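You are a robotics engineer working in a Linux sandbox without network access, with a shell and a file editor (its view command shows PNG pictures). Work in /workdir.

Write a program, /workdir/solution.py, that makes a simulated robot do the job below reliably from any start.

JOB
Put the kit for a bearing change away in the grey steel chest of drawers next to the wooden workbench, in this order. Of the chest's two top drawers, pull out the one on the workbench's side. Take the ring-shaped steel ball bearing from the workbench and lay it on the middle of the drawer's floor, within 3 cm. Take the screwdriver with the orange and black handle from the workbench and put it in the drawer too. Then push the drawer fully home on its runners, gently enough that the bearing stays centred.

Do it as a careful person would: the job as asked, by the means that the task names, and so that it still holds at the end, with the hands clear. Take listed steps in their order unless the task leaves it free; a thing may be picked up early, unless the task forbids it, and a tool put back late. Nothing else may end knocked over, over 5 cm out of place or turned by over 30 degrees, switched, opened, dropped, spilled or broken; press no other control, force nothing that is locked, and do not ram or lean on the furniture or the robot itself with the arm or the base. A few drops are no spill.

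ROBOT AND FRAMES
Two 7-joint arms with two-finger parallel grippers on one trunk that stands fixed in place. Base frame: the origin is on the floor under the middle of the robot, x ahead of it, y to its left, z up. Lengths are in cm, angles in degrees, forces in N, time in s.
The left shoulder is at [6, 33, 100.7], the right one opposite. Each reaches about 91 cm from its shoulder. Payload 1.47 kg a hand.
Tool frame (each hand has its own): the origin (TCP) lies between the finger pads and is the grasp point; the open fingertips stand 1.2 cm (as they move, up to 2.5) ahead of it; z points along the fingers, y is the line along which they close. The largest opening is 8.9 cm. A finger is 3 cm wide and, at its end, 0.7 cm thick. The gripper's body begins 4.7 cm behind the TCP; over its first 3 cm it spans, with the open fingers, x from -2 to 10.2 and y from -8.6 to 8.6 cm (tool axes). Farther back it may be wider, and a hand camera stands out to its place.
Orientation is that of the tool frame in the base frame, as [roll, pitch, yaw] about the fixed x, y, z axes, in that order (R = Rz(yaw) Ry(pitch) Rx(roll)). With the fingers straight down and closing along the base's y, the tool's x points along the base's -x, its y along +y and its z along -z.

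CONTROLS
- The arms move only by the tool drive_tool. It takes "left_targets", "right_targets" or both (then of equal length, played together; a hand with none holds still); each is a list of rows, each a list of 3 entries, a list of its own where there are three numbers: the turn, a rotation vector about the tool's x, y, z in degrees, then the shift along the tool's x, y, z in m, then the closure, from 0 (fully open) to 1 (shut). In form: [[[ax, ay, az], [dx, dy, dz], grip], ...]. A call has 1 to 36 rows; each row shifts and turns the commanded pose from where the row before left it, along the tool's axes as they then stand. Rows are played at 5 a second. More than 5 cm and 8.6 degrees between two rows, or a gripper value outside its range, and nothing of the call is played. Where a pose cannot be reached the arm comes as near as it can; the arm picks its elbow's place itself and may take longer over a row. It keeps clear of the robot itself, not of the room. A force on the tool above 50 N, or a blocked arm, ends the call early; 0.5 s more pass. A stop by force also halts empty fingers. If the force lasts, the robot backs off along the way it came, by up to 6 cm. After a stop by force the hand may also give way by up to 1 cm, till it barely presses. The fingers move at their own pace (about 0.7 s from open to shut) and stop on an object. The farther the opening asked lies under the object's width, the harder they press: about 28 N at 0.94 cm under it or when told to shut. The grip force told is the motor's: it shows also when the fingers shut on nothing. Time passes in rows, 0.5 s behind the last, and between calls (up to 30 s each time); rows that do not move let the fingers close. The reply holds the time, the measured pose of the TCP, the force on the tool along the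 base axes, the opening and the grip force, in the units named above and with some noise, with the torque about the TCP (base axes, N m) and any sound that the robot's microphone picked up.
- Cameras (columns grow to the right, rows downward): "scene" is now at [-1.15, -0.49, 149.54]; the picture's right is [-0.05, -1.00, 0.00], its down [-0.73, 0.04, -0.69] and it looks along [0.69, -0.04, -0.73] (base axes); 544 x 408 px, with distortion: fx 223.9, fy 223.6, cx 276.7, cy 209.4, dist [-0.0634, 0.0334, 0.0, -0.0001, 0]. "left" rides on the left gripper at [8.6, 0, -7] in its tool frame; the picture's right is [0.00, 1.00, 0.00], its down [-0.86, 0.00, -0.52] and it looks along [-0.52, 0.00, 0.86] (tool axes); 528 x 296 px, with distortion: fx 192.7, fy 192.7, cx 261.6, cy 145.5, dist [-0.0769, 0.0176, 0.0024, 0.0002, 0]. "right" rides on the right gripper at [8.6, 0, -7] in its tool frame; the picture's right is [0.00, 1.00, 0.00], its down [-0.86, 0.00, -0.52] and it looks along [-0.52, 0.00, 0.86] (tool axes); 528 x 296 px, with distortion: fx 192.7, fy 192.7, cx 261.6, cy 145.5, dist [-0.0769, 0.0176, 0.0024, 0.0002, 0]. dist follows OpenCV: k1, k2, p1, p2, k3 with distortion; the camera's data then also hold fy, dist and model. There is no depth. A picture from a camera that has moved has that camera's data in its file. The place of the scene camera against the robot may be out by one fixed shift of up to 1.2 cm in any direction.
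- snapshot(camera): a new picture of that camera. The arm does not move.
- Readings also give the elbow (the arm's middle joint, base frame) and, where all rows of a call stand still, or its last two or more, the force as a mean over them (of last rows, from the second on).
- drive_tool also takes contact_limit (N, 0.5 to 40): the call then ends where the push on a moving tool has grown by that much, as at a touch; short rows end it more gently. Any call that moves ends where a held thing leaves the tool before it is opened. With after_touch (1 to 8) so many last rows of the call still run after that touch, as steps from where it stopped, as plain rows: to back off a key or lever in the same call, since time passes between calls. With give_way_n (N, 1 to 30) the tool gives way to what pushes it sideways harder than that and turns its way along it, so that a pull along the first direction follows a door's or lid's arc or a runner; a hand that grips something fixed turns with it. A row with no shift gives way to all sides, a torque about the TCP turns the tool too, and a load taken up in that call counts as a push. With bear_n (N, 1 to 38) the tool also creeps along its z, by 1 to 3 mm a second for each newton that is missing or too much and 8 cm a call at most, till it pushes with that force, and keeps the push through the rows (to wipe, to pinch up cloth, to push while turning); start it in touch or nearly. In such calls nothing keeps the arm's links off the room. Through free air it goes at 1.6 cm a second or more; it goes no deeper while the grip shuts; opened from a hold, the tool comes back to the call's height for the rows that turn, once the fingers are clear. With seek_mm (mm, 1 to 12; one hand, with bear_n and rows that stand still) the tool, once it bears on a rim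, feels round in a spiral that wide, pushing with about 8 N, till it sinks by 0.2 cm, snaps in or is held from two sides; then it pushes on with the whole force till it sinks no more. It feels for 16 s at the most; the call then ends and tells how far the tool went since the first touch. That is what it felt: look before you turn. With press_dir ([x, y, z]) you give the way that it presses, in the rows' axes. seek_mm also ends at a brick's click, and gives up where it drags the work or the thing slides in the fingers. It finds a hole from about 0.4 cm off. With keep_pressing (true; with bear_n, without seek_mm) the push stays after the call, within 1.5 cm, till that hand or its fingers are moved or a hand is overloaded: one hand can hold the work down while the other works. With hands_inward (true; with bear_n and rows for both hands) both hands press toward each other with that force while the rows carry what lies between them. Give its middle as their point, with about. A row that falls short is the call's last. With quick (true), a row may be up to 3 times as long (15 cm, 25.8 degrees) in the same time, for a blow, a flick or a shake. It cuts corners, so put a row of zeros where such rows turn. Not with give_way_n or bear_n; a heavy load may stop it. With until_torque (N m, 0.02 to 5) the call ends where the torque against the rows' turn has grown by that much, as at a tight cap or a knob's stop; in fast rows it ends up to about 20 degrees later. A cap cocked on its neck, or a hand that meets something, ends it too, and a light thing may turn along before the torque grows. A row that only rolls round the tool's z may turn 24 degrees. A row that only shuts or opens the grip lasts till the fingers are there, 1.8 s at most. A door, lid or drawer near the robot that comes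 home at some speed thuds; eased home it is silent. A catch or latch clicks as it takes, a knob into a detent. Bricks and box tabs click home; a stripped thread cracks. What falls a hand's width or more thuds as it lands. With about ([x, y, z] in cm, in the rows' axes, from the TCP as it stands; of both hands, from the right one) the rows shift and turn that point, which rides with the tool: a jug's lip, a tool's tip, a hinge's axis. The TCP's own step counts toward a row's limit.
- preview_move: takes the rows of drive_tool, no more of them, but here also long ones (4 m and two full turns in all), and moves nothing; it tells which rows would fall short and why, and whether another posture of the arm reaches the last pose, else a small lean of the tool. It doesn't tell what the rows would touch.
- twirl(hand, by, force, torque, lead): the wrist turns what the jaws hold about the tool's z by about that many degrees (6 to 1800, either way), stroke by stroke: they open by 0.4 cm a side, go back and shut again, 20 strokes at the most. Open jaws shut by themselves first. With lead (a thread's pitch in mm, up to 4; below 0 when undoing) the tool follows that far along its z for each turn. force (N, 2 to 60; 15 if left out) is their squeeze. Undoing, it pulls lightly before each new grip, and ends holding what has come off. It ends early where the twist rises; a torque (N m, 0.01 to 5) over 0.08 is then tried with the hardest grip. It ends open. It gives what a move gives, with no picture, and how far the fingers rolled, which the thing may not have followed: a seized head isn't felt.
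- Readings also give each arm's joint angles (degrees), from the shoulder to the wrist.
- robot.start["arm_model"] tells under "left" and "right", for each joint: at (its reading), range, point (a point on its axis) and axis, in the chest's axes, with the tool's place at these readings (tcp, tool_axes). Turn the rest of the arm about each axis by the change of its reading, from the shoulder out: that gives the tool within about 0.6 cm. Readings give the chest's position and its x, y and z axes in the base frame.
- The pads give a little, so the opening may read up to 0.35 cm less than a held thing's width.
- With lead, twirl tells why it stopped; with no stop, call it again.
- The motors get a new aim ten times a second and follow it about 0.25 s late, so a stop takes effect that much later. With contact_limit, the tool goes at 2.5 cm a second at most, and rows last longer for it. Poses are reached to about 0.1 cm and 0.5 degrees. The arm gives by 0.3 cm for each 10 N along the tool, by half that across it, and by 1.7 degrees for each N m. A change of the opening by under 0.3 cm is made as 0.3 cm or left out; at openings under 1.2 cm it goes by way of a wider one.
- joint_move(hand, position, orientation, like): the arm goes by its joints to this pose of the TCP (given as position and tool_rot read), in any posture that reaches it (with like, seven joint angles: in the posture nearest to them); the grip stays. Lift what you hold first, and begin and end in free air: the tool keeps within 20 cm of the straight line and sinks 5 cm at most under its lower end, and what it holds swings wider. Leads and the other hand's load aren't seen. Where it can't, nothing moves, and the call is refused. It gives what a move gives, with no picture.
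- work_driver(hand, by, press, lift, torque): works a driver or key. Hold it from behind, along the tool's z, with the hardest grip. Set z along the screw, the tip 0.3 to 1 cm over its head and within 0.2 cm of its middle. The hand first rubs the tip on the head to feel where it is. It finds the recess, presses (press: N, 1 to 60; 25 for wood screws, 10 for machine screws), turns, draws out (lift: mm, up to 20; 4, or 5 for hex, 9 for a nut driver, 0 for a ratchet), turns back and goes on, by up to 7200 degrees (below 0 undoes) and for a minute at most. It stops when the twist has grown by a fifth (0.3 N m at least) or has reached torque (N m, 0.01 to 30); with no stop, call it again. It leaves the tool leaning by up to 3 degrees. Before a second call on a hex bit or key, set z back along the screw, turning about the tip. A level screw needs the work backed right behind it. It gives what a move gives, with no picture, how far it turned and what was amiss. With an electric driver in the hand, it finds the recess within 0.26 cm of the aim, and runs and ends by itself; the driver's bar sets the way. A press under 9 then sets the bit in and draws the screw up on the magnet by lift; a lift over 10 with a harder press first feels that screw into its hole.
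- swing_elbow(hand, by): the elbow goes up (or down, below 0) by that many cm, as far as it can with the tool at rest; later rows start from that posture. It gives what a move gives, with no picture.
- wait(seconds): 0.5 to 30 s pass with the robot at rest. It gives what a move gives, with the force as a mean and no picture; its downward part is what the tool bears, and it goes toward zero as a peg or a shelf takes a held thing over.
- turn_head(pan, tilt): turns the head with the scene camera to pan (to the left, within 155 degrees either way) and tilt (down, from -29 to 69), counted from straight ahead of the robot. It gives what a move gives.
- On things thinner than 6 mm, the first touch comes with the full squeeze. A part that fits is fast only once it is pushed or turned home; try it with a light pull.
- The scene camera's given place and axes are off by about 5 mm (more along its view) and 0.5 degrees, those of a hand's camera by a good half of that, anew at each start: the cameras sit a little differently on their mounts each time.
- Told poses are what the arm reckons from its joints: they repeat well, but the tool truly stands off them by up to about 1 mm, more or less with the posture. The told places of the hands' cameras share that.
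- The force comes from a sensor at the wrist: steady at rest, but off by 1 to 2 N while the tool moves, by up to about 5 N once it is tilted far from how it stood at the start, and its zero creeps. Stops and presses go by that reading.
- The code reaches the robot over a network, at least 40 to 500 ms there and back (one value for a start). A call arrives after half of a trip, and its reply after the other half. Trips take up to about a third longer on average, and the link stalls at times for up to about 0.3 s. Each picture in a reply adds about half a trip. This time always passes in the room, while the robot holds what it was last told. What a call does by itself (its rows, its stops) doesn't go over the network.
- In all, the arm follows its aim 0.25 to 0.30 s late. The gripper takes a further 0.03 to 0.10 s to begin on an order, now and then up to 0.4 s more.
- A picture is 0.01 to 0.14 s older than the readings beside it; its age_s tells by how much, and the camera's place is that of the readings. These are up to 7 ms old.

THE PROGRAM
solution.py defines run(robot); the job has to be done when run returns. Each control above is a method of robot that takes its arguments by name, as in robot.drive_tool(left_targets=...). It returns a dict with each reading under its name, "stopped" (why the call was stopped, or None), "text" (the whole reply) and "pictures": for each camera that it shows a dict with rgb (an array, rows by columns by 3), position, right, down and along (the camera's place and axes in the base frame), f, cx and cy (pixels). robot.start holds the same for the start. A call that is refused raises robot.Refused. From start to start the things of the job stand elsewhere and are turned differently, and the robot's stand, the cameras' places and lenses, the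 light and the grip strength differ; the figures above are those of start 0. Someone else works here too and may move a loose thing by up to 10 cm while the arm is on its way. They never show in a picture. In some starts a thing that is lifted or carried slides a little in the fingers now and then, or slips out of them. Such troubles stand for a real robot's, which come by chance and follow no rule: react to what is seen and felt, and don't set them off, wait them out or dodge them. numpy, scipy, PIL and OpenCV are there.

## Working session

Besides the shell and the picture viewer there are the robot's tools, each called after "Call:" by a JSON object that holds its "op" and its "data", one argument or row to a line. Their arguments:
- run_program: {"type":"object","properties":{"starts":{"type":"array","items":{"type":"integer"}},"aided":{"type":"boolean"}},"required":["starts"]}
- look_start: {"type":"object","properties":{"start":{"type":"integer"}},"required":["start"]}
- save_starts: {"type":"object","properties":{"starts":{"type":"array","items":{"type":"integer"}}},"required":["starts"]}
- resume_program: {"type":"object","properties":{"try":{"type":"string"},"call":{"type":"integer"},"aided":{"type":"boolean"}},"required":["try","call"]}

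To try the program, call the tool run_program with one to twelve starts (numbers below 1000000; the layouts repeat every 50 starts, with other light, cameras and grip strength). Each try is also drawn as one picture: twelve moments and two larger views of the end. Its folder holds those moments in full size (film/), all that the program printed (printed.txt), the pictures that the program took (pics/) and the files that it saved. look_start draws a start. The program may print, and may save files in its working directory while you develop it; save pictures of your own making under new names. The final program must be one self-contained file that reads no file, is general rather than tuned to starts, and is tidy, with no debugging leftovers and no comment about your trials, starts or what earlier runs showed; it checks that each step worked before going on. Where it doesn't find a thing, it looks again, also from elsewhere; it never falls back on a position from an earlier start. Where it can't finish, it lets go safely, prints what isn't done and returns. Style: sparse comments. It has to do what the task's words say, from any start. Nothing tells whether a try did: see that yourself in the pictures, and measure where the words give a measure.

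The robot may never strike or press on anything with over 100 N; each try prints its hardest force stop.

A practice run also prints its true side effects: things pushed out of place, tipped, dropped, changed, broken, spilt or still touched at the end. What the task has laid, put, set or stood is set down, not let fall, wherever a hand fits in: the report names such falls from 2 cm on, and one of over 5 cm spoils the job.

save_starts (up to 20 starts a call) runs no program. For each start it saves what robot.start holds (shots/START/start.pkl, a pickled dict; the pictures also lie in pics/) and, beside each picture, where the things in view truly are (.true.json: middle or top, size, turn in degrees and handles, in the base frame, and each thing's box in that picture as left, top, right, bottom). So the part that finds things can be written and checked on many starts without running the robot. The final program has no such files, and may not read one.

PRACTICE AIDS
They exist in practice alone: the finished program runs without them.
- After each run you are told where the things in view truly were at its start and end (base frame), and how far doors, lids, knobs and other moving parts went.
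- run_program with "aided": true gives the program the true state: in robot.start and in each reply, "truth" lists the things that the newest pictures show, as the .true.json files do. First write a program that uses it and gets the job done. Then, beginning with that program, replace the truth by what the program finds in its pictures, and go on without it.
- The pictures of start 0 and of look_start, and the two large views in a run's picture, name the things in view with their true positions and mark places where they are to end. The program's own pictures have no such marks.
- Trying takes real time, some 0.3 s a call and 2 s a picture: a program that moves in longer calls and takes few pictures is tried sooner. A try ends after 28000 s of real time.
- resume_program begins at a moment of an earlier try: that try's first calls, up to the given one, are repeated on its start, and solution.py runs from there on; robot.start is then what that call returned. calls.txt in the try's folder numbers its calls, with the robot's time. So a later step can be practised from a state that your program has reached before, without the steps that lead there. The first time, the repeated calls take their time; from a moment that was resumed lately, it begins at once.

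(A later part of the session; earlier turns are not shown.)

Call:
{"op": "run_program", "data": {
  "starts": [0,1,12,22],
  "aided": true
}}

```text
start 0: the program ran to its end; ended at 189 s after 118 calls; force stops 0; side effects: none; picture: runs/013_start0/film.png
truly, at the start (base frame, cm): spares chest pull wheel drawer middle [64.9, 25.0, 75.2], slid to 0.0 (shut 0.0, open 33.7); ball bearing middle [40.6, -18.0, 90.6], turned 99.0 degrees; cross screwdriver middle [74.6, -31.9, 91.5], turned 144.0 degrees
truly, at the end (base frame, cm): spares chest pull wheel drawer middle [64.9, 25.0, 75.2], slid to 0.0 (shut 0.0, open 33.7)
truly, parts that move: spares chest pull wheel drawer slides from 0 (shut) to 337 (open) mm: 0 at the start, 0 to 269.3 on the way, 0 at the end; spares chest relay drawer slides from 0 (shut) to 337 (open) mm: 0 at the start, 0 to 0 on the way, 0 at the end; spares chest coding foil reel drawer slides from 0 (shut) to 337 (open) mm: 0 at the start, 0 to 0 on the way, 0 at the end; spares chest seal jaw drawer slides from 0 (shut) to 337 (open) mm: 0 at the start, 0 to 0 on the way, 0 at the end
DBG! posture [  59.  -41.  -21.  118.  -14.  100. -140.] [  39.  -67.  -27.  104.  -33.  130. -137.] [   8.  -53.  -28.  107.  -22.  117. -161.]
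DBG! survey [50.48 24.65  0.  ] 0.5001636737921262 -24.0 30.5 {'ball bearing': Sighting(place=array([ 41.43, -18.99,  90.  ]), yaw=0.0, score=0.7035322189331055), 'screwdriver': Sighting(place=array([ 80.29, -36.18,  90.  ]), yaw=144.58080926420615, score=0.6677145219698275)}
DBG! front [49.87 24.71  0.  ] 0.2863445603119189
DBG! bar right (33, 20, -1) -3.3 short 0.09 error -0.02 [49.84 24.71  0.  ] 0.0
DBG! travel 26.92 seen 26.500000000000025
DBG! plan ball bearing right Style(lean=10, flip=0) -0.4 -0.8
DBG! look ball bearing 1 Sighting(place=array([ 40.33, -18.02,  90.  ]), yaw=0.0, score=0.8893717527389526)
DBG! look ball bearing 2 Sighting(place=array([ 40.38, -18.05,  90.  ]), yaw=0.0, score=0.885496973991394)
DBG! grip 4.15 [ 0.2  0.5 -0.1]
DBG! carry -0.3 [23.06  0.   72.14]
DBG! set [-0.07 -0.03 -0.01] 4.15 [-0.2  0.4  0.7]
DBG! placed Sighting(place=array([46.25, 24.64, 69.4 ]), yaw=0.0, score=0.6961804628372192) [46.12 24.69 69.4 ]
DBG! plan screwdriver right Style(lean=13, flip=0) -0.7 -2.0
DBG! look screwdriver 1 Sighting(place=array([ 78.96, -35.16,  90.  ]), yaw=144.36683553200595, score=0.8742666484131609)
DBG! look screwdriver 2 Sighting(place=array([ 78.95, -35.15,  90.  ]), yaw=144.1594487084356, score=0.8367181763498585)
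DBG! grip 3.37 [-0.3  0.5  0.2]
DBG! carry -1.2 [20.53  7.53 72.28]
DBG! set [-0.05  0.04  0.  ] 3.37 [-0.1  0.5  0.1]
DBG! placed Sighting(place=array([43.91, 16.81, 69.4 ]), yaw=149.24739171999744, score=0.8415546498168276) [46.12 24.69 69.4 ]
DBG! bar right (33, 20, -1) -3.1 short 0.01 error -0.0 [49.84 24.71  0.  ] 26.92
DBG! travel -0.1 seen -0.8999999999999981
Done: the bearing and the screwdriver are in the drawer, and it is shut.

start 1: the program ran to its end; ended at 391 s after 197 calls; force stops 0; side effects: none; picture: runs/013_start1/film.png
truly, at the start (base frame, cm): spares chest pull wheel drawer middle [69.9, 25.0, 75.2], slid to 0.0 (shut 0.0, open 33.7); ball bearing middle [41.8, -10.5, 90.6], turned 123.0 degrees; cross screwdriver middle [58.6, -26.6, 91.5], turned 27.0 degrees
truly, at the end (base frame, cm): spares chest pull wheel drawer middle [69.9, 25.0, 75.2], slid to -0.0 (shut 0.0, open 33.7); ball bearing middle [78.3, 24.6, 70.0], turned 160.0 degrees; cross screwdriver middle [70.3, 32.4, 70.2], turned 179.0 degrees; adjustable spanner middle [47.1, -50.0, 90.8], turned -5.0 degrees
truly, parts that move: spares chest pull wheel drawer slides from 0 (shut) to 337 (open) mm: 0 at the start, 0 to 310.5 on the way, -0 at the end; spares chest relay drawer slides from 0 (shut) to 337 (open) mm: 0 at the start, 0 to 0 on the way, 0 at the end; spares chest coding foil reel drawer slides from 0 (shut) to 337 (open) mm: 0 at the start, 0 to 0 on the way, 0 at the end; spares chest seal jaw drawer slides from 0 (shut) to 337 (open) mm: 0 at the start, 0 to 0 on the way, 0 at the end; spares chest cartridge heater drawer slides from 0 (shut) to 337 (open) mm: 0 at the start, 0 to 0 on the way, 0 at the end
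125.] [  39.  -67.  -27.  104.  -33.  130. -137.] [   8.  -53.  -28.  107.  -21.  116. -161.]
DBG! look screwdriver 1 Sighting(place=array([ 53.77, -29.23,  90.  ]), yaw=26.781673650124873, score=0.7622418820657428)
DBG! look screwdriver 2 Sighting(place=array([ 53.9 , -29.17,  90.  ]), yaw=26.943958332019292, score=0.7678849394271722)
DBG! grip 3.32 [ 0.1 -0.3  0.3]
DBG! carry -0.9 [13.5  -7.58 72.33]
DBG! carry ended stopped in row 5 (right hand): the held thing left the tool; the commanded pose is now the measured one [ 54.33 -29.01  99.53] 1.03
DBG! posture [  51.  -36.  -47.  104.  -14.  112. -106.] [  39.  -67.  -27.  104.  -33.  130. -137.] [   8.  -53.  -28.  107.  -21.  117. -161.]
DBG! search screwdriver Sighting(place=array([ 51.18, -13.5 ,  90.  ]), yaw=-19.094165710796915, score=0.6384195008943887)
DBG! plan screwdriver left Style(lean=0, flip=0) -0.7 -1.5
DBG! look screwdriver 1 Sighting(place=array([ 52.55, -13.91,  90.  ]), yaw=-19.81503689386659, score=0.7731830163486904)
DBG! look screwdriver 2 Sighting(place=array([ 52.57, -14.08,  90.  ]), yaw=-19.212484379807734, score=0.8026759794160518)
DBG! grip 3.37 [-0.6 -0.3  0.4]
DBG! carry -0.8 [13.5  7.8 72. ]
DBG! carry ended stopped in row 1 (left hand): the held thing left the tool; the commanded pose is now the measured one [ 52.99 -14.23  99.54] 0.0
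DBG! search screwdriver Sighting(place=array([ 50.79, -13.36,  90.  ]), yaw=-19.154901663616897, score=0.6539002734428355)
DBG! plan screwdriver left Style(lean=0, flip=0) -0.6 -1.4
DBG! look screwdriver 1 Sighting(place=array([ 52.06, -13.85,  90.  ]), yaw=-19.63290246817826, score=0.7791043309602398)
DBG! look screwdriver 2 Sighting(place=array([ 52.2 , -13.92,  90.  ]), yaw=-19.51551867346734, score=0.7983142448976729)
DBG! grip 3.37 [-0.3  0.6  0.4]
DBG! carry -1.1 [20.5 -7.8 72. ]
DBG! set [-0.02  0.04  0.06] 3.37 [-0.3  0.5  0.7]
DBG! placed Sighting(place=array([44.82, 32.04, 69.4 ]), yaw=179.5527186753489, score=0.8767511266418456) [47.04 24.51 69.4 ]
DBG! posture [ 96.  -6. -38. 115. -33.  51. -24.] [123.   3. -47. 116. -38.  39.   5.] [101.   2. -25. 116. -39.  40.   6.]
DBG! barred right (33, 20, 1) -3.3951789629755402
DBG! posture [101.   2. -25. 116. -39.  40.   6.] [ 70.  -1.   4. 121. -40.  31.   6.] [100.  -1. -26. 121. -41.  31.   7.]
DBG! bar right (33, 30, 1) -3.1 short -0.0 error 0.06 [54.93 24.53  0.  ] 31.03
DBG! travel -0.15 seen 1.1000000000000032
Done: the bearing and the screwdriver are in the drawer, and it is shut.

start 12: the program ran to its end; ended at 491 s after 271 calls; force stops 0; side effects: ball bearing was dropped, not set down; ball bearing was let fall 5 cm into its place; picture: runs/013_start12/film.png
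truly, at the start (base frame, cm): spares chest pull wheel drawer middle [56.5, 35.3, 75.2], slid to 0.0 (shut 0.0, open 33.7); ball bearing middle [66.5, -22.6, 90.6], turned 132.0 degrees; cross screwdriver middle [75.2, -5.4, 91.5], turned 169.0 degrees; pull wheel middle [51.6, 46.0, 91.4], turned -45.0 degrees; pull wheel middle [45.3, 52.3, 91.4], turned -45.0 degrees; sample tote middle [48.1, 55.2, 92.0], turned -45.0 degrees; pull wheel middle [38.9, 58.7, 91.4], turned -45.0 degrees
truly, at the end (base frame, cm): spares chest pull wheel drawer middle [41.8, 20.6, 75.2], slid to 20.77 (shut 0.0, open 33.7); ball bearing middle [39.6, 17.0, 70.0], turned -64.0 degrees; spares chest pull wheel drawer tray top [47.5, 26.3, 69.4], turned -45.0 degrees; cross screwdriver middle [75.2, -5.4, 91.5], turned 169.0 degrees; pull wheel middle [51.6, 46.0, 91.4], turned -45.0 degrees; pull wheel middle [38.9, 58.7, 91.4], turned -45.0 degrees; pull wheel middle [45.3, 52.3, 91.4], turned -45.0 degrees; sample tote middle [48.1, 55.2, 92.0], turned -45.0 degrees; pull wheel middle [54.4, 54.4, 91.4], turned -45.0 degrees; pull wheel middle [47.4, 61.5, 91.4], turned -45.0 degrees
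truly, parts that move: spares chest pull wheel drawer slides from 0 (shut) to 337 (open) mm: 0 at the start, 0 to 208.3 on the way, 207.7 at the end; spares chest relay drawer slides from 0 (shut) to 337 (open) mm: 0 at the start, 0 to 0 on the way, 0 at the end; spares chest seal jaw drawer slides from 0 (shut) to 337 (open) mm: 0 at the start, 0 to 0 on the way, 0 at the end; spares chest coding foil reel drawer slides from 0 (shut) to 337 (open) mm: 0 at the start, 0 to 0 on the way, 0 at the end; spares chest cartridge heater drawer slides from 0 (shut) to 337 (open) mm: 0 at the start, 0 to 0 on the way, 0 at the end
), yaw=0.0, score=0.4807521104812622)
DBG! plan ball bearing right Style(lean=0, flip=0) -0.5 -1.8
DBG! look ball bearing 1 Sighting(place=array([36.94, 17.74, 69.4 ]), yaw=0.0, score=1.0019292831420898)
DBG! look ball bearing 2 Sighting(place=array([38.55, 23.7 , 69.4 ]), yaw=0.0, score=0.504897952079773)
DBG! plan ball bearing left Style(lean=30, flip=0) -2.6 -4.1
DBG! look ball bearing 1 Sighting(place=array([38.5 , 24.42, 69.4 ]), yaw=0.0, score=0.4925572872161865)
DBG! look ball bearing 2 Sighting(place=array([38.46, 24.8 , 69.4 ]), yaw=0.0, score=0.4995959997177124)
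DBG! grip 4.12 [0.4 0.1 0.3]
DBG! carry -1.5 [22.67  0.14 72.35]
DBG! carry ended stopped in row 12 (left hand): the held thing left the tool; the commanded pose is now the measured one [40.22 17.43 99.48] 1.85
DBG! posture [  51.  -47.  -31.  108.  -30.  117. -108.] [  39.  -67.  -27.  104.  -33.  130. -137.] [   8.  -53.  -28.  107.  -22.  117. -161.]
DBG! search ball bearing None
DBG! search ball bearing None
DBG! search ball bearing None
DBG! search ball bearing None
DBG! search ball bearing None
DBG! search ball bearing None
DBG! search ball bearing None
DBG! search ball bearing Sighting(place=array([39.15, 15.49, 69.4 ]), yaw=0.0, score=0.8949084877967834)
DBG! plan ball bearing left Style(lean=30, flip=0) -4.4 -7.5
DBG! look ball bearing 1 Sighting(place=array([38.95, 14.92, 69.4 ]), yaw=0.0, score=0.8039997220039368)
DBG! look ball bearing 2 Sighting(place=array([39.11, 14.65, 69.4 ]), yaw=0.0, score=0.6535011529922485)
DBG! grip 4.15 [ 0.1 -0.2  0.2]
DBG! carry None None
DBG! put back
DBG! search ball bearing Sighting(place=array([41.07, 17.1 , 69.4 ]), yaw=0.0, score=0.4660998582839966)
DBG! plan ball bearing right Style(lean=30, flip=0) -5.0 -8.3
DBG! look ball bearing 1 Sighting(place=array([39.16, 16.71, 69.4 ]), yaw=0.0, score=0.9414853453636169)
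DBG! plan ball bearing right Style(lean=0, flip=0) -0.2 -1.5
DBG! look ball bearing 1 Sighting(place=array([39.02, 16.81, 69.4 ]), yaw=0.0, score=1.0779147148132324)
DBG! look ball bearing 2 Sighting(place=array([39.16, 16.88, 69.4 ]), yaw=0.0, score=1.0747095346450806)
DBG! grip 4.2 [-0.5  0.5 -0.5]
DBG! carry -1.3 [ 5.87 35.5  92.52]
DBG! carry ended stopped in row 5 (right hand): the held thing left the tool; the commanded pose is now the measured one [39.15 16.78 78.85] 0.0
Stopped: the ball bearing could not be put in its place. Not done: lay the bearing on the middle of its floor; put the screwdriver in; push the drawer home.

start 22: the program ran to its end; ended at 463 s after 273 calls; force stops 0; side effects: none; picture: runs/013_start22/film.png
truly, at the start (base frame, cm): spares chest pull wheel drawer middle [84.9, 25.0, 75.2], slid to 0.0 (shut 0.0, open 33.7); ball bearing middle [54.3, -18.8, 90.6], turned 105.0 degrees; cross screwdriver middle [63.1, -28.7, 91.5], turned 180.0 degrees
truly, at the end (base frame, cm): spares chest pull wheel drawer middle [84.9, 25.0, 75.2], slid to 0.0 (shut 0.0, open 33.7); ball bearing middle [93.2, 25.6, 70.0], turned 151.0 degrees; cross screwdriver middle [88.5, 18.4, 70.7], turned 4.0 degrees
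truly, parts that move: spares chest pull wheel drawer slides from 0 (shut) to 337 (open) mm: 0 at the start, 0 to 308.3 on the way, 0 at the end; spares chest relay drawer slides from 0 (shut) to 337 (open) mm: 0 at the start, 0 to 0 on the way, 0 at the end; spares chest coding foil reel drawer slides from 0 (shut) to 337 (open) mm: 0 at the start, 0 to 0 on the way, 0 at the end
 3.12 [-0.1 -0.2  0.2]
DBG! carry -0.8 [13.5  7.8 72. ]
DBG! carry ended stopped in row 5 (left hand): the held thing left the tool; the commanded pose is now the measured one [52.5  17.56 90.63] 0.0
DBG! posture [  49.  -43.  -41.  104.  -17.  117. -104.] [  39.  -67.  -27.  104.  -33.  130. -137.] [   8.  -53.  -28.  107.  -21.  117. -161.]
DBG! search screwdriver None
DBG! search screwdriver None
DBG! search screwdriver None
DBG! search screwdriver None
DBG! search screwdriver None
DBG! search screwdriver None
DBG! search screwdriver None
DBG! search screwdriver Sighting(place=array([51.97, 14.88, 69.4 ]), yaw=7.380721547796298, score=0.6523348373619572)
DBG! plan screwdriver left Style(lean=0, flip=0) -3.4 -4.2
DBG! look screwdriver 1 Sighting(place=array([52.36, 14.9 , 69.4 ]), yaw=9.114561408988294, score=0.7441030068414571)
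DBG! look screwdriver 2 Sighting(place=array([52.33, 14.91, 69.4 ]), yaw=8.488358499141214, score=0.7261291987573603)
DBG! grip 3.41 [ 0.  -0.4  0.2]
DBG! carry -0.8 [13.5  7.8 72. ]
DBG! carry ended stopped in row 6 (left hand): the held thing left the tool; the commanded pose is now the measured one [52.42 18.08 80.9 ] 0.0
DBG! posture [  42.  -51.  -31.  106.  -20.  114. -100.] [  39.  -67.  -27.  104.  -33.  130. -137.] [   8.  -53.  -28.  107.  -21.  117. -161.]
DBG! search screwdriver None
DBG! search screwdriver None
DBG! search screwdriver None
DBG! search screwdriver None
DBG! search screwdriver None
DBG! search screwdriver None
DBG! search screwdriver None
DBG! search screwdriver Sighting(place=array([51.28, 14.74, 69.4 ]), yaw=5.557822169065588, score=0.6672529438265287)
DBG! plan screwdriver left Style(lean=0, flip=0) -3.5 -4.3
DBG! look screwdriver 1 Sighting(place=array([51.52, 14.77, 69.4 ]), yaw=6.842799076637533, score=0.743333365457034)
DBG! look screwdriver 2 Sighting(place=array([51.44, 14.76, 69.4 ]), yaw=6.501021611815531, score=0.7063236567855998)
DBG! grip 3.12 [-0.2  0.   0.5]
DBG! carry -0.8 [13.5  7.8 72. ]
DBG! set [ 0.01 -0.03  0.75] 3.12 [ 0.2 -0.4  0.7]
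DBG! placed Sighting(place=array([52.06, 18.  , 69.4 ]), yaw=0.19883892629130173, score=0.7242590112391398) [62.12 25.43 69.4 ]
DBG! bar left (40, 20, 1) -1.1 short -0.02 error 0.11 [69.8  25.46  0.  ] 30.77
DBG! posture [  48.  -46.  -37.  108.  -20.  114. -101.] [  39.  -67.  -27.  104.  -33.  130. -137.] [   8.  -53.  -28.  107.  -21.  117. -161.]
DBG! travel -0.14 seen -3.0
Done: the bearing and the screwdriver are in the drawer, and it is shut.
```

View /workdir/runs/013_start12/film.png

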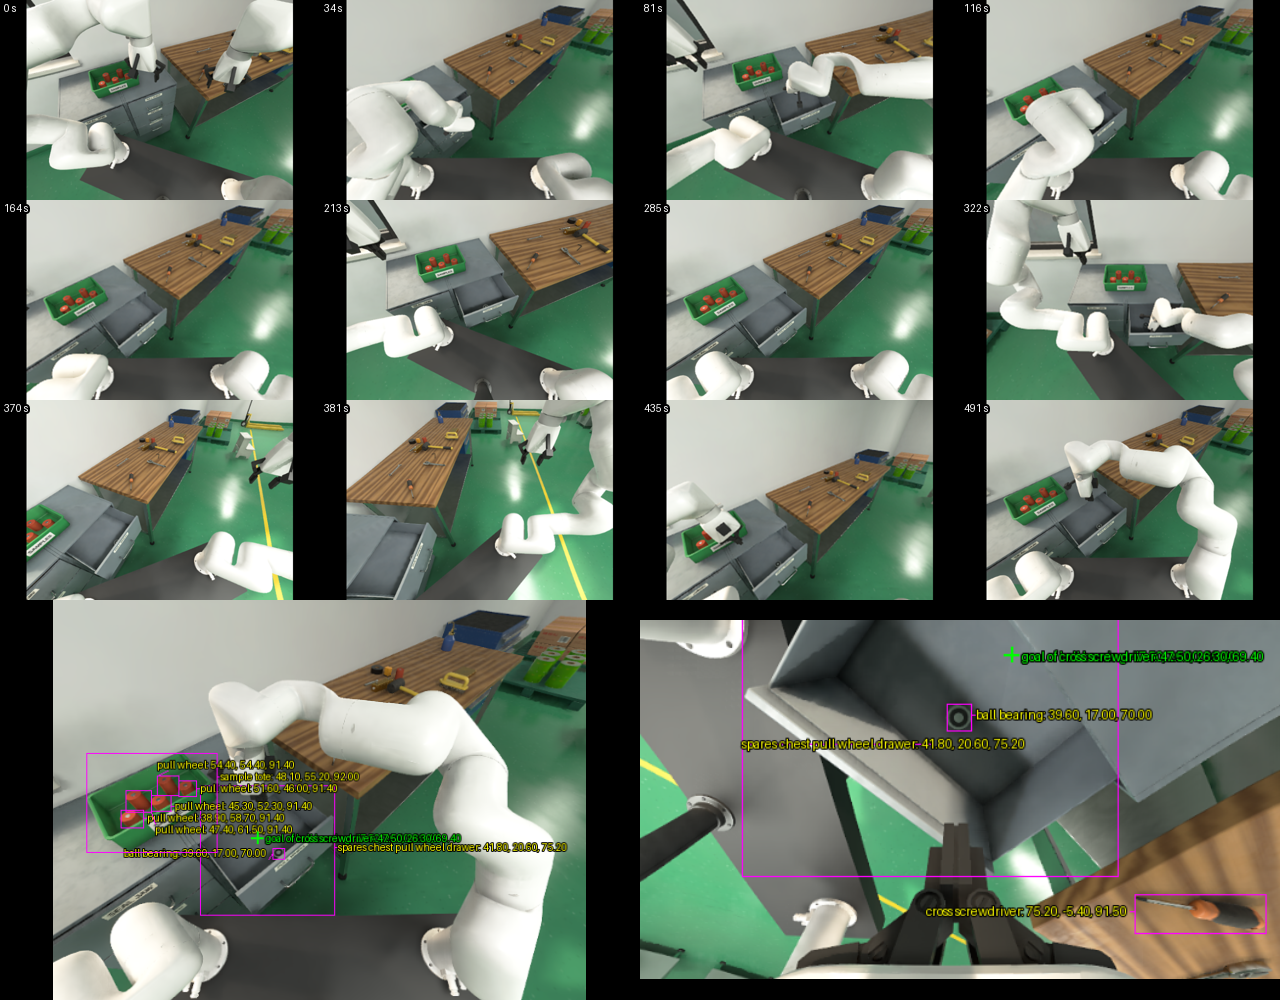

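```bash
cd /workdir/runs/013_start12; grep -v "DBG! posture" printed.txt | cut -c1-200; echo; grep -n "TRUTH\|heard\|STOP" log.txt | sed -e 's/; the commanded pose.*||/ ||/' -e 's/q \[[^]]*\]//' -e "s/(' screwdriver.*//" | cut -c1-170 | uniq -f 3 | head -60
```

```text
DBG! survey [47.82 24.91  0.  ] 45.64108861387882 -24.0 27.5 {'ball bearing': Sighting(place=array([ 68.83, -22.37,  90.  ]), yaw=0.0, score=0.2836143970489502), 'screwdriver': Sighting(place=array([8
DBG! front [45.6  25.75  0.  ] 45.23723551557942
DBG! bar left (40, 0, 1) -0.4 short 0.16 error -0.57 [45.2  25.34  0.  ] 0.0
DBG! travel 20.87 seen 17.500000000000018
DBG! plan ball bearing right Style(lean=30, flip=0) -1.8 -3.2
DBG! look ball bearing 1 Sighting(place=array([ 66.57, -22.84,  90.  ]), yaw=0.0, score=0.842448353767395)
DBG! look ball bearing 2 Sighting(place=array([ 66.48, -22.78,  90.  ]), yaw=0.0, score=0.8013056516647339)
DBG! grip 4.2 [0.4 0.1 0.6]
DBG! carry -1.4 [22.67 -0.14 72.35]
DBG! carry ended stopped in row 9 (right hand): the held thing left the tool; the commanded pose is now the measured one [40.31 23.23 85.28] 0.0
DBG! search ball bearing Sighting(place=array([39.62, 28.42, 69.4 ]), yaw=0.0, score=0.4055889844894409)
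DBG! plan ball bearing left Style(lean=30, flip=0) -2.1 -3.5
DBG! look ball bearing 1 Sighting(place=array([37.65, 28.58, 69.4 ]), yaw=0.0, score=0.34279632568359375)
DBG! look ball bearing 2 Sighting(place=array([37.91, 29.02, 69.4 ]), yaw=0.0, score=0.48282337188720703)
DBG! grip 4.15 [ 0.  -0.2  0.5]
DBG! carry -1.4 [22.67  0.14 72.35]
DBG! carry ended stopped in row 4 (left hand): the held thing left the tool; the commanded pose is now the measured one [41.33 17.34 94.19] 0.0
DBG! search ball bearing Sighting(place=array([42.52, 16.39, 69.4 ]), yaw=0.0, score=0.4772121012210846)
DBG! plan ball bearing right Style(lean=30, flip=0) -3.9 -6.6
DBG! look ball bearing 1 Sighting(place=array([40.64, 15.85, 69.4 ]), yaw=0.0, score=0.9341729283332825)
DBG! plan ball bearing left Style(lean=30, flip=0) -4.2 -6.9
DBG! look ball bearing 1 Sighting(place=array([40.81, 15.67, 69.4 ]), yaw=0.0, score=0.9543366432189941)
DBG! look ball bearing 2 Sighting(place=array([41.02, 15.47, 69.4 ]), yaw=0.0, score=0.7219120264053345)
DBG! grip 4.15 [-0.3  0.1  0.4]
DBG! carry -2.7 [22.67  0.14 72.35]
DBG! carry ended stopped in row 36 (left hand): the held thing left the tool; the commanded pose is now the measured one [39.96 16.06 99.43] 0.0
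DBG! search ball bearing None
DBG! search ball bearing None
DBG! search ball bearing None
DBG! search ball bearing None
DBG! search ball bearing None
DBG! search ball bearing None
DBG! search ball bearing None
DBG! search ball bearing Sighting(place=array([37.81, 16.52, 69.4 ]), yaw=0.0, score=0.8489512801170349)
DBG! plan ball bearing left Style(lean=30, flip=0) -4.0 -6.8
DBG! look ball bearing 1 Sighting(place=array([37.64, 15.94, 69.4 ]), yaw=0.0, score=0.8643568754196167)
DBG! look ball bearing 2 Sighting(place=array([37.77, 15.59, 69.4 ]), yaw=0.0, score=0.637658953666687)
DBG! grip 4.15 [-0.1  0.   0.3]
DBG! carry -1.9 [22.67  0.14 72.35]
DBG! carry ended stopped in row 5 (left hand): the held thing left the tool; the commanded pose is now the measured one [36.71 19.42 78.23] 0.0
DBG! search ball bearing None
DBG! search ball bearing None
DBG! search ball bearing None
DBG! search ball bearing None
DBG! search ball bearing None
DBG! search ball bearing Sighting(place=array([38.7, 18.9, 69.4]), yaw=0.0, score=0.4807521104812622)
DBG! plan ball bearing right Style(lean=0, flip=0) -0.5 -1.8
DBG! look ball bearing 1 Sighting(place=array([36.94, 17.74, 69.4 ]), yaw=0.0, score=1.0019292831420898)
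DBG! look ball bearing 2 Sighting(place=array([38.55, 23.7 , 69.4 ]), yaw=0.0, score=0.504897952079773)
DBG! plan ball bearing left Style(lean=30, flip=0) -2.6 -4.1
DBG! look ball bearing 1 Sighting(place=array([38.5 , 24.42, 69.4 ]), yaw=0.0, score=0.4925572872161865)
DBG! look ball bearing 2 Sighting(place=array([38.46, 24.8 , 69.4 ]), yaw=0.0, score=0.4995959997177124)
DBG! grip 4.12 [0.4 0.1 0.3]
DBG! carry -1.5 [22.67  0.14 72.35]
DBG! carry ended stopped in row 12 (left hand): the held thing left the tool; the commanded pose is now the measured one [40.22 17.43 99.48] 1.85
DBG! search ball bearing None
DBG! search ball bearing None
DBG! search ball bearing None
DBG! search ball bearing None
DBG! search ball bearing None
DBG! search ball bearing None
DBG! search ball bearing None
DBG! search ball bearing Sighting(place=array([39.15, 15.49, 69.4 ]), yaw=0.0, score=0.8949084877967834)
DBG! plan ball bearing left Style(lean=30, flip=0) -4.4 -7.5
DBG! look ball bearing 1 Sighting(place=array([38.95, 14.92, 69.4 ]), yaw=0.0, score=0.8039997220039368)
DBG! look ball bearing 2 Sighting(place=array([39.11, 14.65, 69.4 ]), yaw=0.0, score=0.6535011529922485)
DBG! grip 4.15 [ 0.1 -0.2  0.2]
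DBG! carry None None
DBG! put back
DBG! search ball bearing Sighting(place=array([41.07, 17.1 , 69.4 ]), yaw=0.0, score=0.4660998582839966)
DBG! plan ball bearing right Style(lean=30, flip=0) -5.0 -8.3
DBG! look ball bearing 1 Sighting(place=array([39.16, 16.71, 69.4 ]), yaw=0.0, score=0.9414853453636169)
DBG! plan ball bearing right Style(lean=0, flip=0) -0.2 -1.5
DBG! look ball bearing 1 Sighting(place=array([39.02, 16.81, 69.4 ]), yaw=0.0, score=1.0779147148132324)
DBG! look ball bearing 2 Sighting(place=array([39.16, 16.88, 69.4 ]), yaw=0.0, score=1.0747095346450806)
DBG! grip 4.2 [-0.5  0.5 -0.5]
DBG! carry -1.3 [ 5.87 35.5  92.52]
DBG! carry ended stopped in row 5 (right hand): the held thing left the tool; the commanded pose is now the measured one [39.15 16.78 78.85] 0.0
Stopped: the ball bearing could not be put in its place. Not done: lay the bearing on the middle of its floor; put the screwdriver in; push the drawer home.

8:  6 t   0.0 snapshot {'camera': 'scene'} TRUTH [('ball bearing', [66.5, -22.6, 90.6], 132.0, 0), 
14: 10 t   0.0 snapshot {'camera': 'left'} TRUTH [('ball bearing', [66.5, -22.6, 90.6], 132.0, 0), 
23: 17 t  29.3 drive_tool l at [42.77 22.76 75.65]  F [-0.8 -2.3 -0.1] w 2.85 STOP stopped in row 2 (left hand): the force on the tool changed by as much as was asked || 
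43: 30 t   0.0 snapshot {'camera': 'scene'} TRUTH [('ball bearing', [66.5, -22.6, 90.6], 132.0, 0), 
53: 37 t   0.0 snapshot {'camera': 'right'} TRUTH [('ball bearing', [66.5, -22.6, 90.6], 132.0, 0), 
65: 45 t  82.8 drive_tool r at [40.31 23.23 85.28]  F [0.5 0.3 0.5] w 0.0 STOP stopped in row 9 (right hand): the held thing left the tool || heard: thud | stopped in row
75: 53 t   0.0 snapshot {'camera': 'scene'} TRUTH [('ball bearing', [37.8, 28.2, 70.0], 139.0, 0), 
85: 60 t   0.0 snapshot {'camera': 'left'} TRUTH [('ball bearing', [37.8, 28.2, 70.0], 139.0, 0), 
97: 68 t 124.9 drive_tool l at [41.33 17.34 94.19]  F [ 0.  -0.5  0.2] w 0.0 STOP stopped in row 4 (left hand): the held thing left the tool || heard: thud | stopped in r
108: 76 t   0.0 snapshot {'camera': 'scene'} TRUTH [('ball bearing', [40.7, 16.1, 70.0], 126.0, 0), 
117: 82 t   0.0 snapshot {'camera': 'right'} TRUTH [('ball bearing', [40.7, 16.1, 70.0], 126.0, 0), 
135: 96 t   0.0 snapshot {'camera': 'left'} TRUTH [('ball bearing', [40.7, 16.1, 70.0], 126.0, 0), 
146:103 t 197.2 drive_tool l at [39.96 16.06 99.43]  F [ 0.1 -0.3  0.3] w 0.0 STOP stopped in row 36 (left hand): the held thing left the tool || heard: thud | stopped in
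155:110 t   0.0 snapshot {'camera': 'scene'} TRUTH [('ball bearing', [37.6, 16.4, 70.0], -72.0, 0), 
185:132 t   0.0 snapshot {'camera': 'left'} TRUTH [('ball bearing', [37.6, 16.4, 70.0], -72.0, 0), 
206:146 t 261.3 drive_tool l at [36.71 19.42 78.23]  F [-0.2 -0.3 -0.2] w 0.0 STOP stopped in row 5 (left hand): the held thing left the tool || stopped in row 5 (left ha
219:157 t   0.0 snapshot {'camera': 'scene'} TRUTH [('ball bearing', [37.1, 17.9, 70.0], -66.0, 0), 
248:178 t   0.0 snapshot {'camera': 'right'} TRUTH [('ball bearing', [37.1, 17.9, 70.0], -66.0, 0), 
251:180 t   0.0 snapshot {'camera': 'right'} TRUTH [('ball bearing', [38.6, 23.9, 70.0], -67.0, 0), 
265:190 t   0.0 snapshot {'camera': 'left'} TRUTH [('ball bearing', [38.6, 23.9, 70.0], -67.0, 0), 
276:197 t 356.7 drive_tool l at [40.22 17.43 99.48]  F [0.  0.  0.2] w 1.85 STOP stopped in row 12 (left hand): the held thing left the tool || heard: thud | stopped in r
286:204 t   0.0 snapshot {'camera': 'scene'} TRUTH [('ball bearing', [38.9, 15.4, 70.0], -71.0, 0), 
316:226 t   0.0 snapshot {'camera': 'left'} TRUTH [('ball bearing', [38.9, 15.4, 70.0], -71.0, 0), 
341:242 t 430.4 drive_tool l at [39.04 16.   73.52]  F [0.2 0.1 0.2] w 0.0 STOP stopped in row 1 (left hand): the held thing left the tool || stopped in row 1 (left hand)
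351:251 t   0.0 snapshot {'camera': 'scene'} TRUTH [('ball bearing', [39.2, 16.9, 70.0], -65.0, 0), 
360:257 t   0.0 snapshot {'camera': 'right'} TRUTH [('ball bearing', [39.2, 16.9, 70.0], -65.0, 0), 
378:268 t 480.8 drive_tool r at [39.15 16.78 78.85]  F [-0.6  0.4 -0.5] w 0.0 STOP stopped in row 5 (right hand): the held thing left the tool || stopped in row 5 (right 
```

```bash
cd /workdir && cat src/a_head.py src/b_arm.py
```

```text
"""Put a ball bearing and a screwdriver away in the top drawer next to the workbench.

Lengths are in cm, angles in degrees, forces in N; positions are in the robot's base frame.
"""
from collections import namedtuple
from copy import copy

import cv2
import numpy as np
from scipy import ndimage
from scipy.optimize import minimize
from scipy.spatial import cKDTree
from scipy.spatial.transform import Rotation

# The robot
HANDS = ("left", "right")
MAX_OPENING = 8.87
PLATE_FRONT, PLATE_TOP = 16.0, 74.0
PARKED = np.array([39.0, -67.0, -27.0, 104.0, -33.0, 130.0, -137.0])

# The chest. Depths count from the face of the shut drawers.
CHEST_TOP, CHEST_DEPTH, CHEST_EDGE, COLUMN_PITCH = 88.0, 50.0, 1.1, 40.0
LABEL_HEIGHTS, LABEL_LENGTH, LABEL_WIDTH = (83.8, 65.1, 46.4), 13.2, 2.5
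FRONT_HALF_WIDTH, FRONT_BOTTOM, FRONT_TOP, FRONT_THICKNESS = 19.0, 67.5, 86.5, 1.9
BAR_HEIGHT, BAR_STANDOFF, BAR_DIAMETER = 75.0, 3.4, 1.0
FLOOR_HEIGHT, FLOOR_HALF_WIDTH, FLOOR_LENGTH, WALL_TOP = 69.4, 17.4, 42.6, 85.3
FLOOR_MIDDLE = FRONT_THICKNESS + FLOOR_LENGTH / 2
TRAVEL = 33.7

# The workbench and the kit
BENCH_TOP = 90.0
BEARING_DIAMETER, BEARING_HEIGHT = 4.2, 1.2
HANDLE_DIAMETER = 3.1
TOOLS_HEIGHT = 3.4

UP = np.array([0.0, 0.0, 1.0])


class Trouble(Exception):
    """A step that cannot be done."""


def other(hand):
    return HANDS[1 - HANDS.index(hand)]


# ---------------------------------------------------------------- geometry

def unit(v):
    v = np.asarray(v, float)
    return v / np.linalg.norm(v, axis=-1, keepdims=True)


def heading(angle):
    a = np.radians(angle)
    return np.stack([np.cos(a), np.sin(a), np.zeros_like(a)], -1)


def azimuth(v):
    return np.degrees(np.arctan2(v[..., 1], v[..., 0]))


def wrap(angle):
    return (angle + 180) % 360 - 180


def turn(axis, angle):
    """Rotation matrices about the axis x, y or z."""
    a = np.radians(np.asarray(angle, float))
    i, j = {"x": (1, 2), "y": (2, 0), "z": (0, 1)}[axis]
    r = np.zeros(a.shape + (3, 3))
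    r[..., 3 - i - j, 3 - i - j] = 1
    r[..., i, i] = r[..., j, j] = np.cos(a)
    r[..., j, i], r[..., i, j] = np.sin(a), -np.sin(a)
    return r


def apply(r, v):
    return (r @ np.asarray(v, float)[..., None])[..., 0]


def transposed(r):
    return np.swapaxes(r, -1, -2)


def downward(facing, lean=0.0, roll=0.0):
    """Fingers down with the camera on the side `facing`; the wrist leans to that side and rolls across it."""
    return turn("z", facing) @ turn("x", roll) @ turn("y", lean) @ turn("x", 180)


def tip_length(opening):
    """How far the fingertips stand ahead of the TCP; they swing forward as they close."""
    return 1.2 + 5.5 * (np.sqrt(1 - ((opening / 2 - 0.9) / 5.5) ** 2) - 0.764)


# ---------------------------------------------------------------- arm model

# Spheres round the links of the right arm: (link, place in its frame, radius)
LINK_SPHERES = [
    (0, (0, 0, 0), 5.8), (0, (0, 0, -10), 5.5), (0, (0, 0, -20), 6.3),
    (1, (0, 9, 0), 5.5), (1, (0, 9, 8), 5.2), (1, (0, 8, 14), 5.2), (1, (0, 1, 17), 5.2),
    (2, (0, 0, 23), 5.0),
    (3, (0, 0, 0), 5.2), (3, (0, -7, 0), 5.2), (3, (-3.5, -7.5, 7), 5.0), (3, (-7, -7, 13), 5.0),
    (3, (-7.7, 0, 15), 4.6),
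    (4, (0, 0, -12.5), 4.6), (4, (0, -3.5, -6.5), 4.2), (4, (0, -5, 0), 4.3),
    (5, (0, 1, 0), 4.5), (5, (-7.6, 0, -1.5), 4.6), (5, (-7.6, 0, 3.5), 4.6), (5, (-7.6, 0, 8), 4.6)]
BASE_SPHERES, FOREARM_SPHERE, LINK_MARGIN = 3, 13, 1.0


def hand_spheres(opening):
    """Spheres (x, y, z, radius) round the gripper and its camera in the tool frame, without the fingers."""
    knuckle = 3.2 + 0.42 * opening
    return np.array([(0, 0, -13.5, 4.6), (0, 2, -9.5, 3.8), (0, -2, -9.5, 3.8), (0, knuckle, -5.8, 1.7),
                     (0, -knuckle, -5.8, 1.7), (8.6, 0, -7, 2.0), (6, 0, -10.5, 1.8)])


def finger_spheres(opening):
    y, z = opening / 2 + 0.4, tip_length(opening)
    return np.array([(x, side * y, z - back, 0.8) for x in (0.9, -0.9) for side in (1, -1) for back in (0.6, 3)])


class Arm:
    """Kinematics of one arm for batches of postures; the joints turn about z, y, z, y, z, y, z."""

    def __init__(self, start, hand):
        model = start["arm_model"][hand]
        self.limits = np.array(model["range"], float)
        origin = np.array(start["chest position"], float)
        rot, shift, points, axes = np.eye(3), np.zeros(3), [], []
        for point, axis, angle in zip(np.array(model["point"]), unit(model["axis"]), model["at"]):
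            points.append(rot @ point + shift)
            axes.append(rot @ axis)
            back = Rotation.from_rotvec(-angle * axis, degrees=True).as_matrix()
            rot, shift = rot @ back, shift + rot @ (point - back @ point)
        self.sign = np.sign(np.sum(axes, axis=1))
        self.shoulder = points[0] + origin
        self.upper, self.fore = points[3] - points[0], points[4] - points[3]
        to_tcp = rot @ model["tcp"] + shift - points[4]
        self.offset, self.tool = to_tcp * [1, 0, 0], to_tcp * [0, 0, 1]
        self.mount = np.round(rot @ np.array(model["tool_axes"]).T)
        mirror = [1, -1, 1] if hand == "left" else [1, 1, 1]
        self.sphere_link = np.array([s[0] for s in LINK_SPHERES])
        self.sphere_place = np.array([s[1] for s in LINK_SPHERES], float) * mirror
        self.sphere_radius = np.array([s[2] for s in LINK_SPHERES])

    def forward(self, q):
        """The TCP, the tool's rotation, and the origin and rotation of each link."""
        angles = np.asarray(q, float) * self.sign
        rot, place = np.eye(3), np.broadcast_to(self.shoulder, angles.shape[:-1] + (3,))
        steps = {3: self.upper, 4: self.fore, 6: self.offset}
        places, rots = [], []
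        for k, axis in enumerate("zyzyzyz"):
            if k in steps:
                place = place + rot @ steps[k]
            rot = rot @ turn(axis, angles[..., k])
            places.append(place)
            rots.append(rot)
        return place + rot @ self.tool, rot @ self.mount, np.stack(places, -2), np.stack(rots, -3)

    def postures(self, p, r, step=5):
        """Elbow-up postures that reach the poses, in closed form for each angle of the last joint.

        Returns the postures and, for each, the index of its pose.
        """
        last = np.arange(-165, 166, step, dtype=float)
        index, a7 = np.repeat(np.arange(len(p)), len(last)), np.tile(last, len(p))
        r6 = r[index] @ self.mount.T @ turn("z", -a7)
        v = apply(transposed(r6), self.shoulder - p[index]) + self.tool + self.offset
        lu, lf = np.linalg.norm(self.upper), np.linalg.norm(self.fore)
        bend = (np.sum(v * v, -1) - lu ** 2 - lf ** 2) / (2 * lu * lf)
        straight = np.arctan2(self.upper[0], self.upper[2]) - np.arctan2(self.fore[0], self.fore[2])
        a4 = np.degrees(straight + np.arccos(np.clip(bend, -1, 1)))
        u = -self.fore - apply(turn("y", -a4), self.upper)
        ratio = u[:, 2] / np.hypot(v[:, 0], v[:, 2])
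        found = []
        for branch in (1, -1):
            a6 = wrap(np.degrees(np.arctan2(-v[:, 0], v[:, 2]) + branch * np.arccos(np.clip(ratio, -1, 1))))
            a5 = wrap(azimuth(u) - azimuth(apply(turn("y", a6), v)))
            r3 = r6 @ turn("y", -a6) @ turn("z", -a5) @ turn("y", -a4)
            for side in (1, -1):
                a2 = side * np.degrees(np.arccos(np.clip(r3[:, 2, 2], -1, 1)))
                a1 = azimuth(side * r3[:, :, 2])
                a3 = azimuth(side * r3[:, 2, :] * [-1, 1, 1])
                q = np.stack([a1, a2, a3, a4, a5, a6, a7], -1) * self.sign
                ok = (np.abs(bend) < 1) & (np.abs(ratio) < 1) & (self.slack(q) > 0)
                ok &= (np.abs(a3) < 90) & (np.abs(a5) < 135) & (a6 > 0) & (np.abs(a2) < 85)
                found.append((q[ok], index[ok]))
        return np.concatenate([f[0] for f in found]), np.concatenate([f[1] for f in found])

    def slack(self, q):
        """Degrees left to the nearest joint stop or to the stretched elbow."""
        stops = np.minimum(q - self.limits[:, 0], self.limits[:, 1] - q).min(-1)
        return np.minimum(stops, q[..., 3] - 24)

    def follow(self, q, p, r):
        """The postures that the least joint motion gives for nearby poses, and by how much they miss."""
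        for _ in range(3):
            tcp, rot, places, rots = self.forward(q)
            axes = np.stack([rots[:, k, :, 1 if k % 2 else 2] * self.sign[k] for k in range(7)], 1)
            jacobian = np.concatenate([np.cross(axes, tcp[:, None] - places), 20 * axes], -1)
            error = np.concatenate([p - tcp, 10 * np.cross(transposed(rot), transposed(r)).sum(1)], -1)
            gram = transposed(jacobian) @ jacobian + 0.1 * np.eye(6)
            q = q + np.clip(np.degrees(jacobian @ np.linalg.solve(gram, error[..., None]))[..., 0], -15, 15)
        return q, np.linalg.norm(error, axis=-1)

    def spheres(self, q, extra):
        """Centres and radii of the spheres round the arm, then of `extra` ones given in the tool frame."""
        tcp, rot, places, rots = self.forward(q)
        links = places[..., self.sphere_link, :] + apply(rots[..., self.sphere_link, :, :], self.sphere_place)
        hand = tcp[..., None, :] + extra[:, :3] @ transposed(rot)
        return np.concatenate([links, hand], -2), np.r_[self.sphere_radius + LINK_MARGIN, extra[:, 3]]
```

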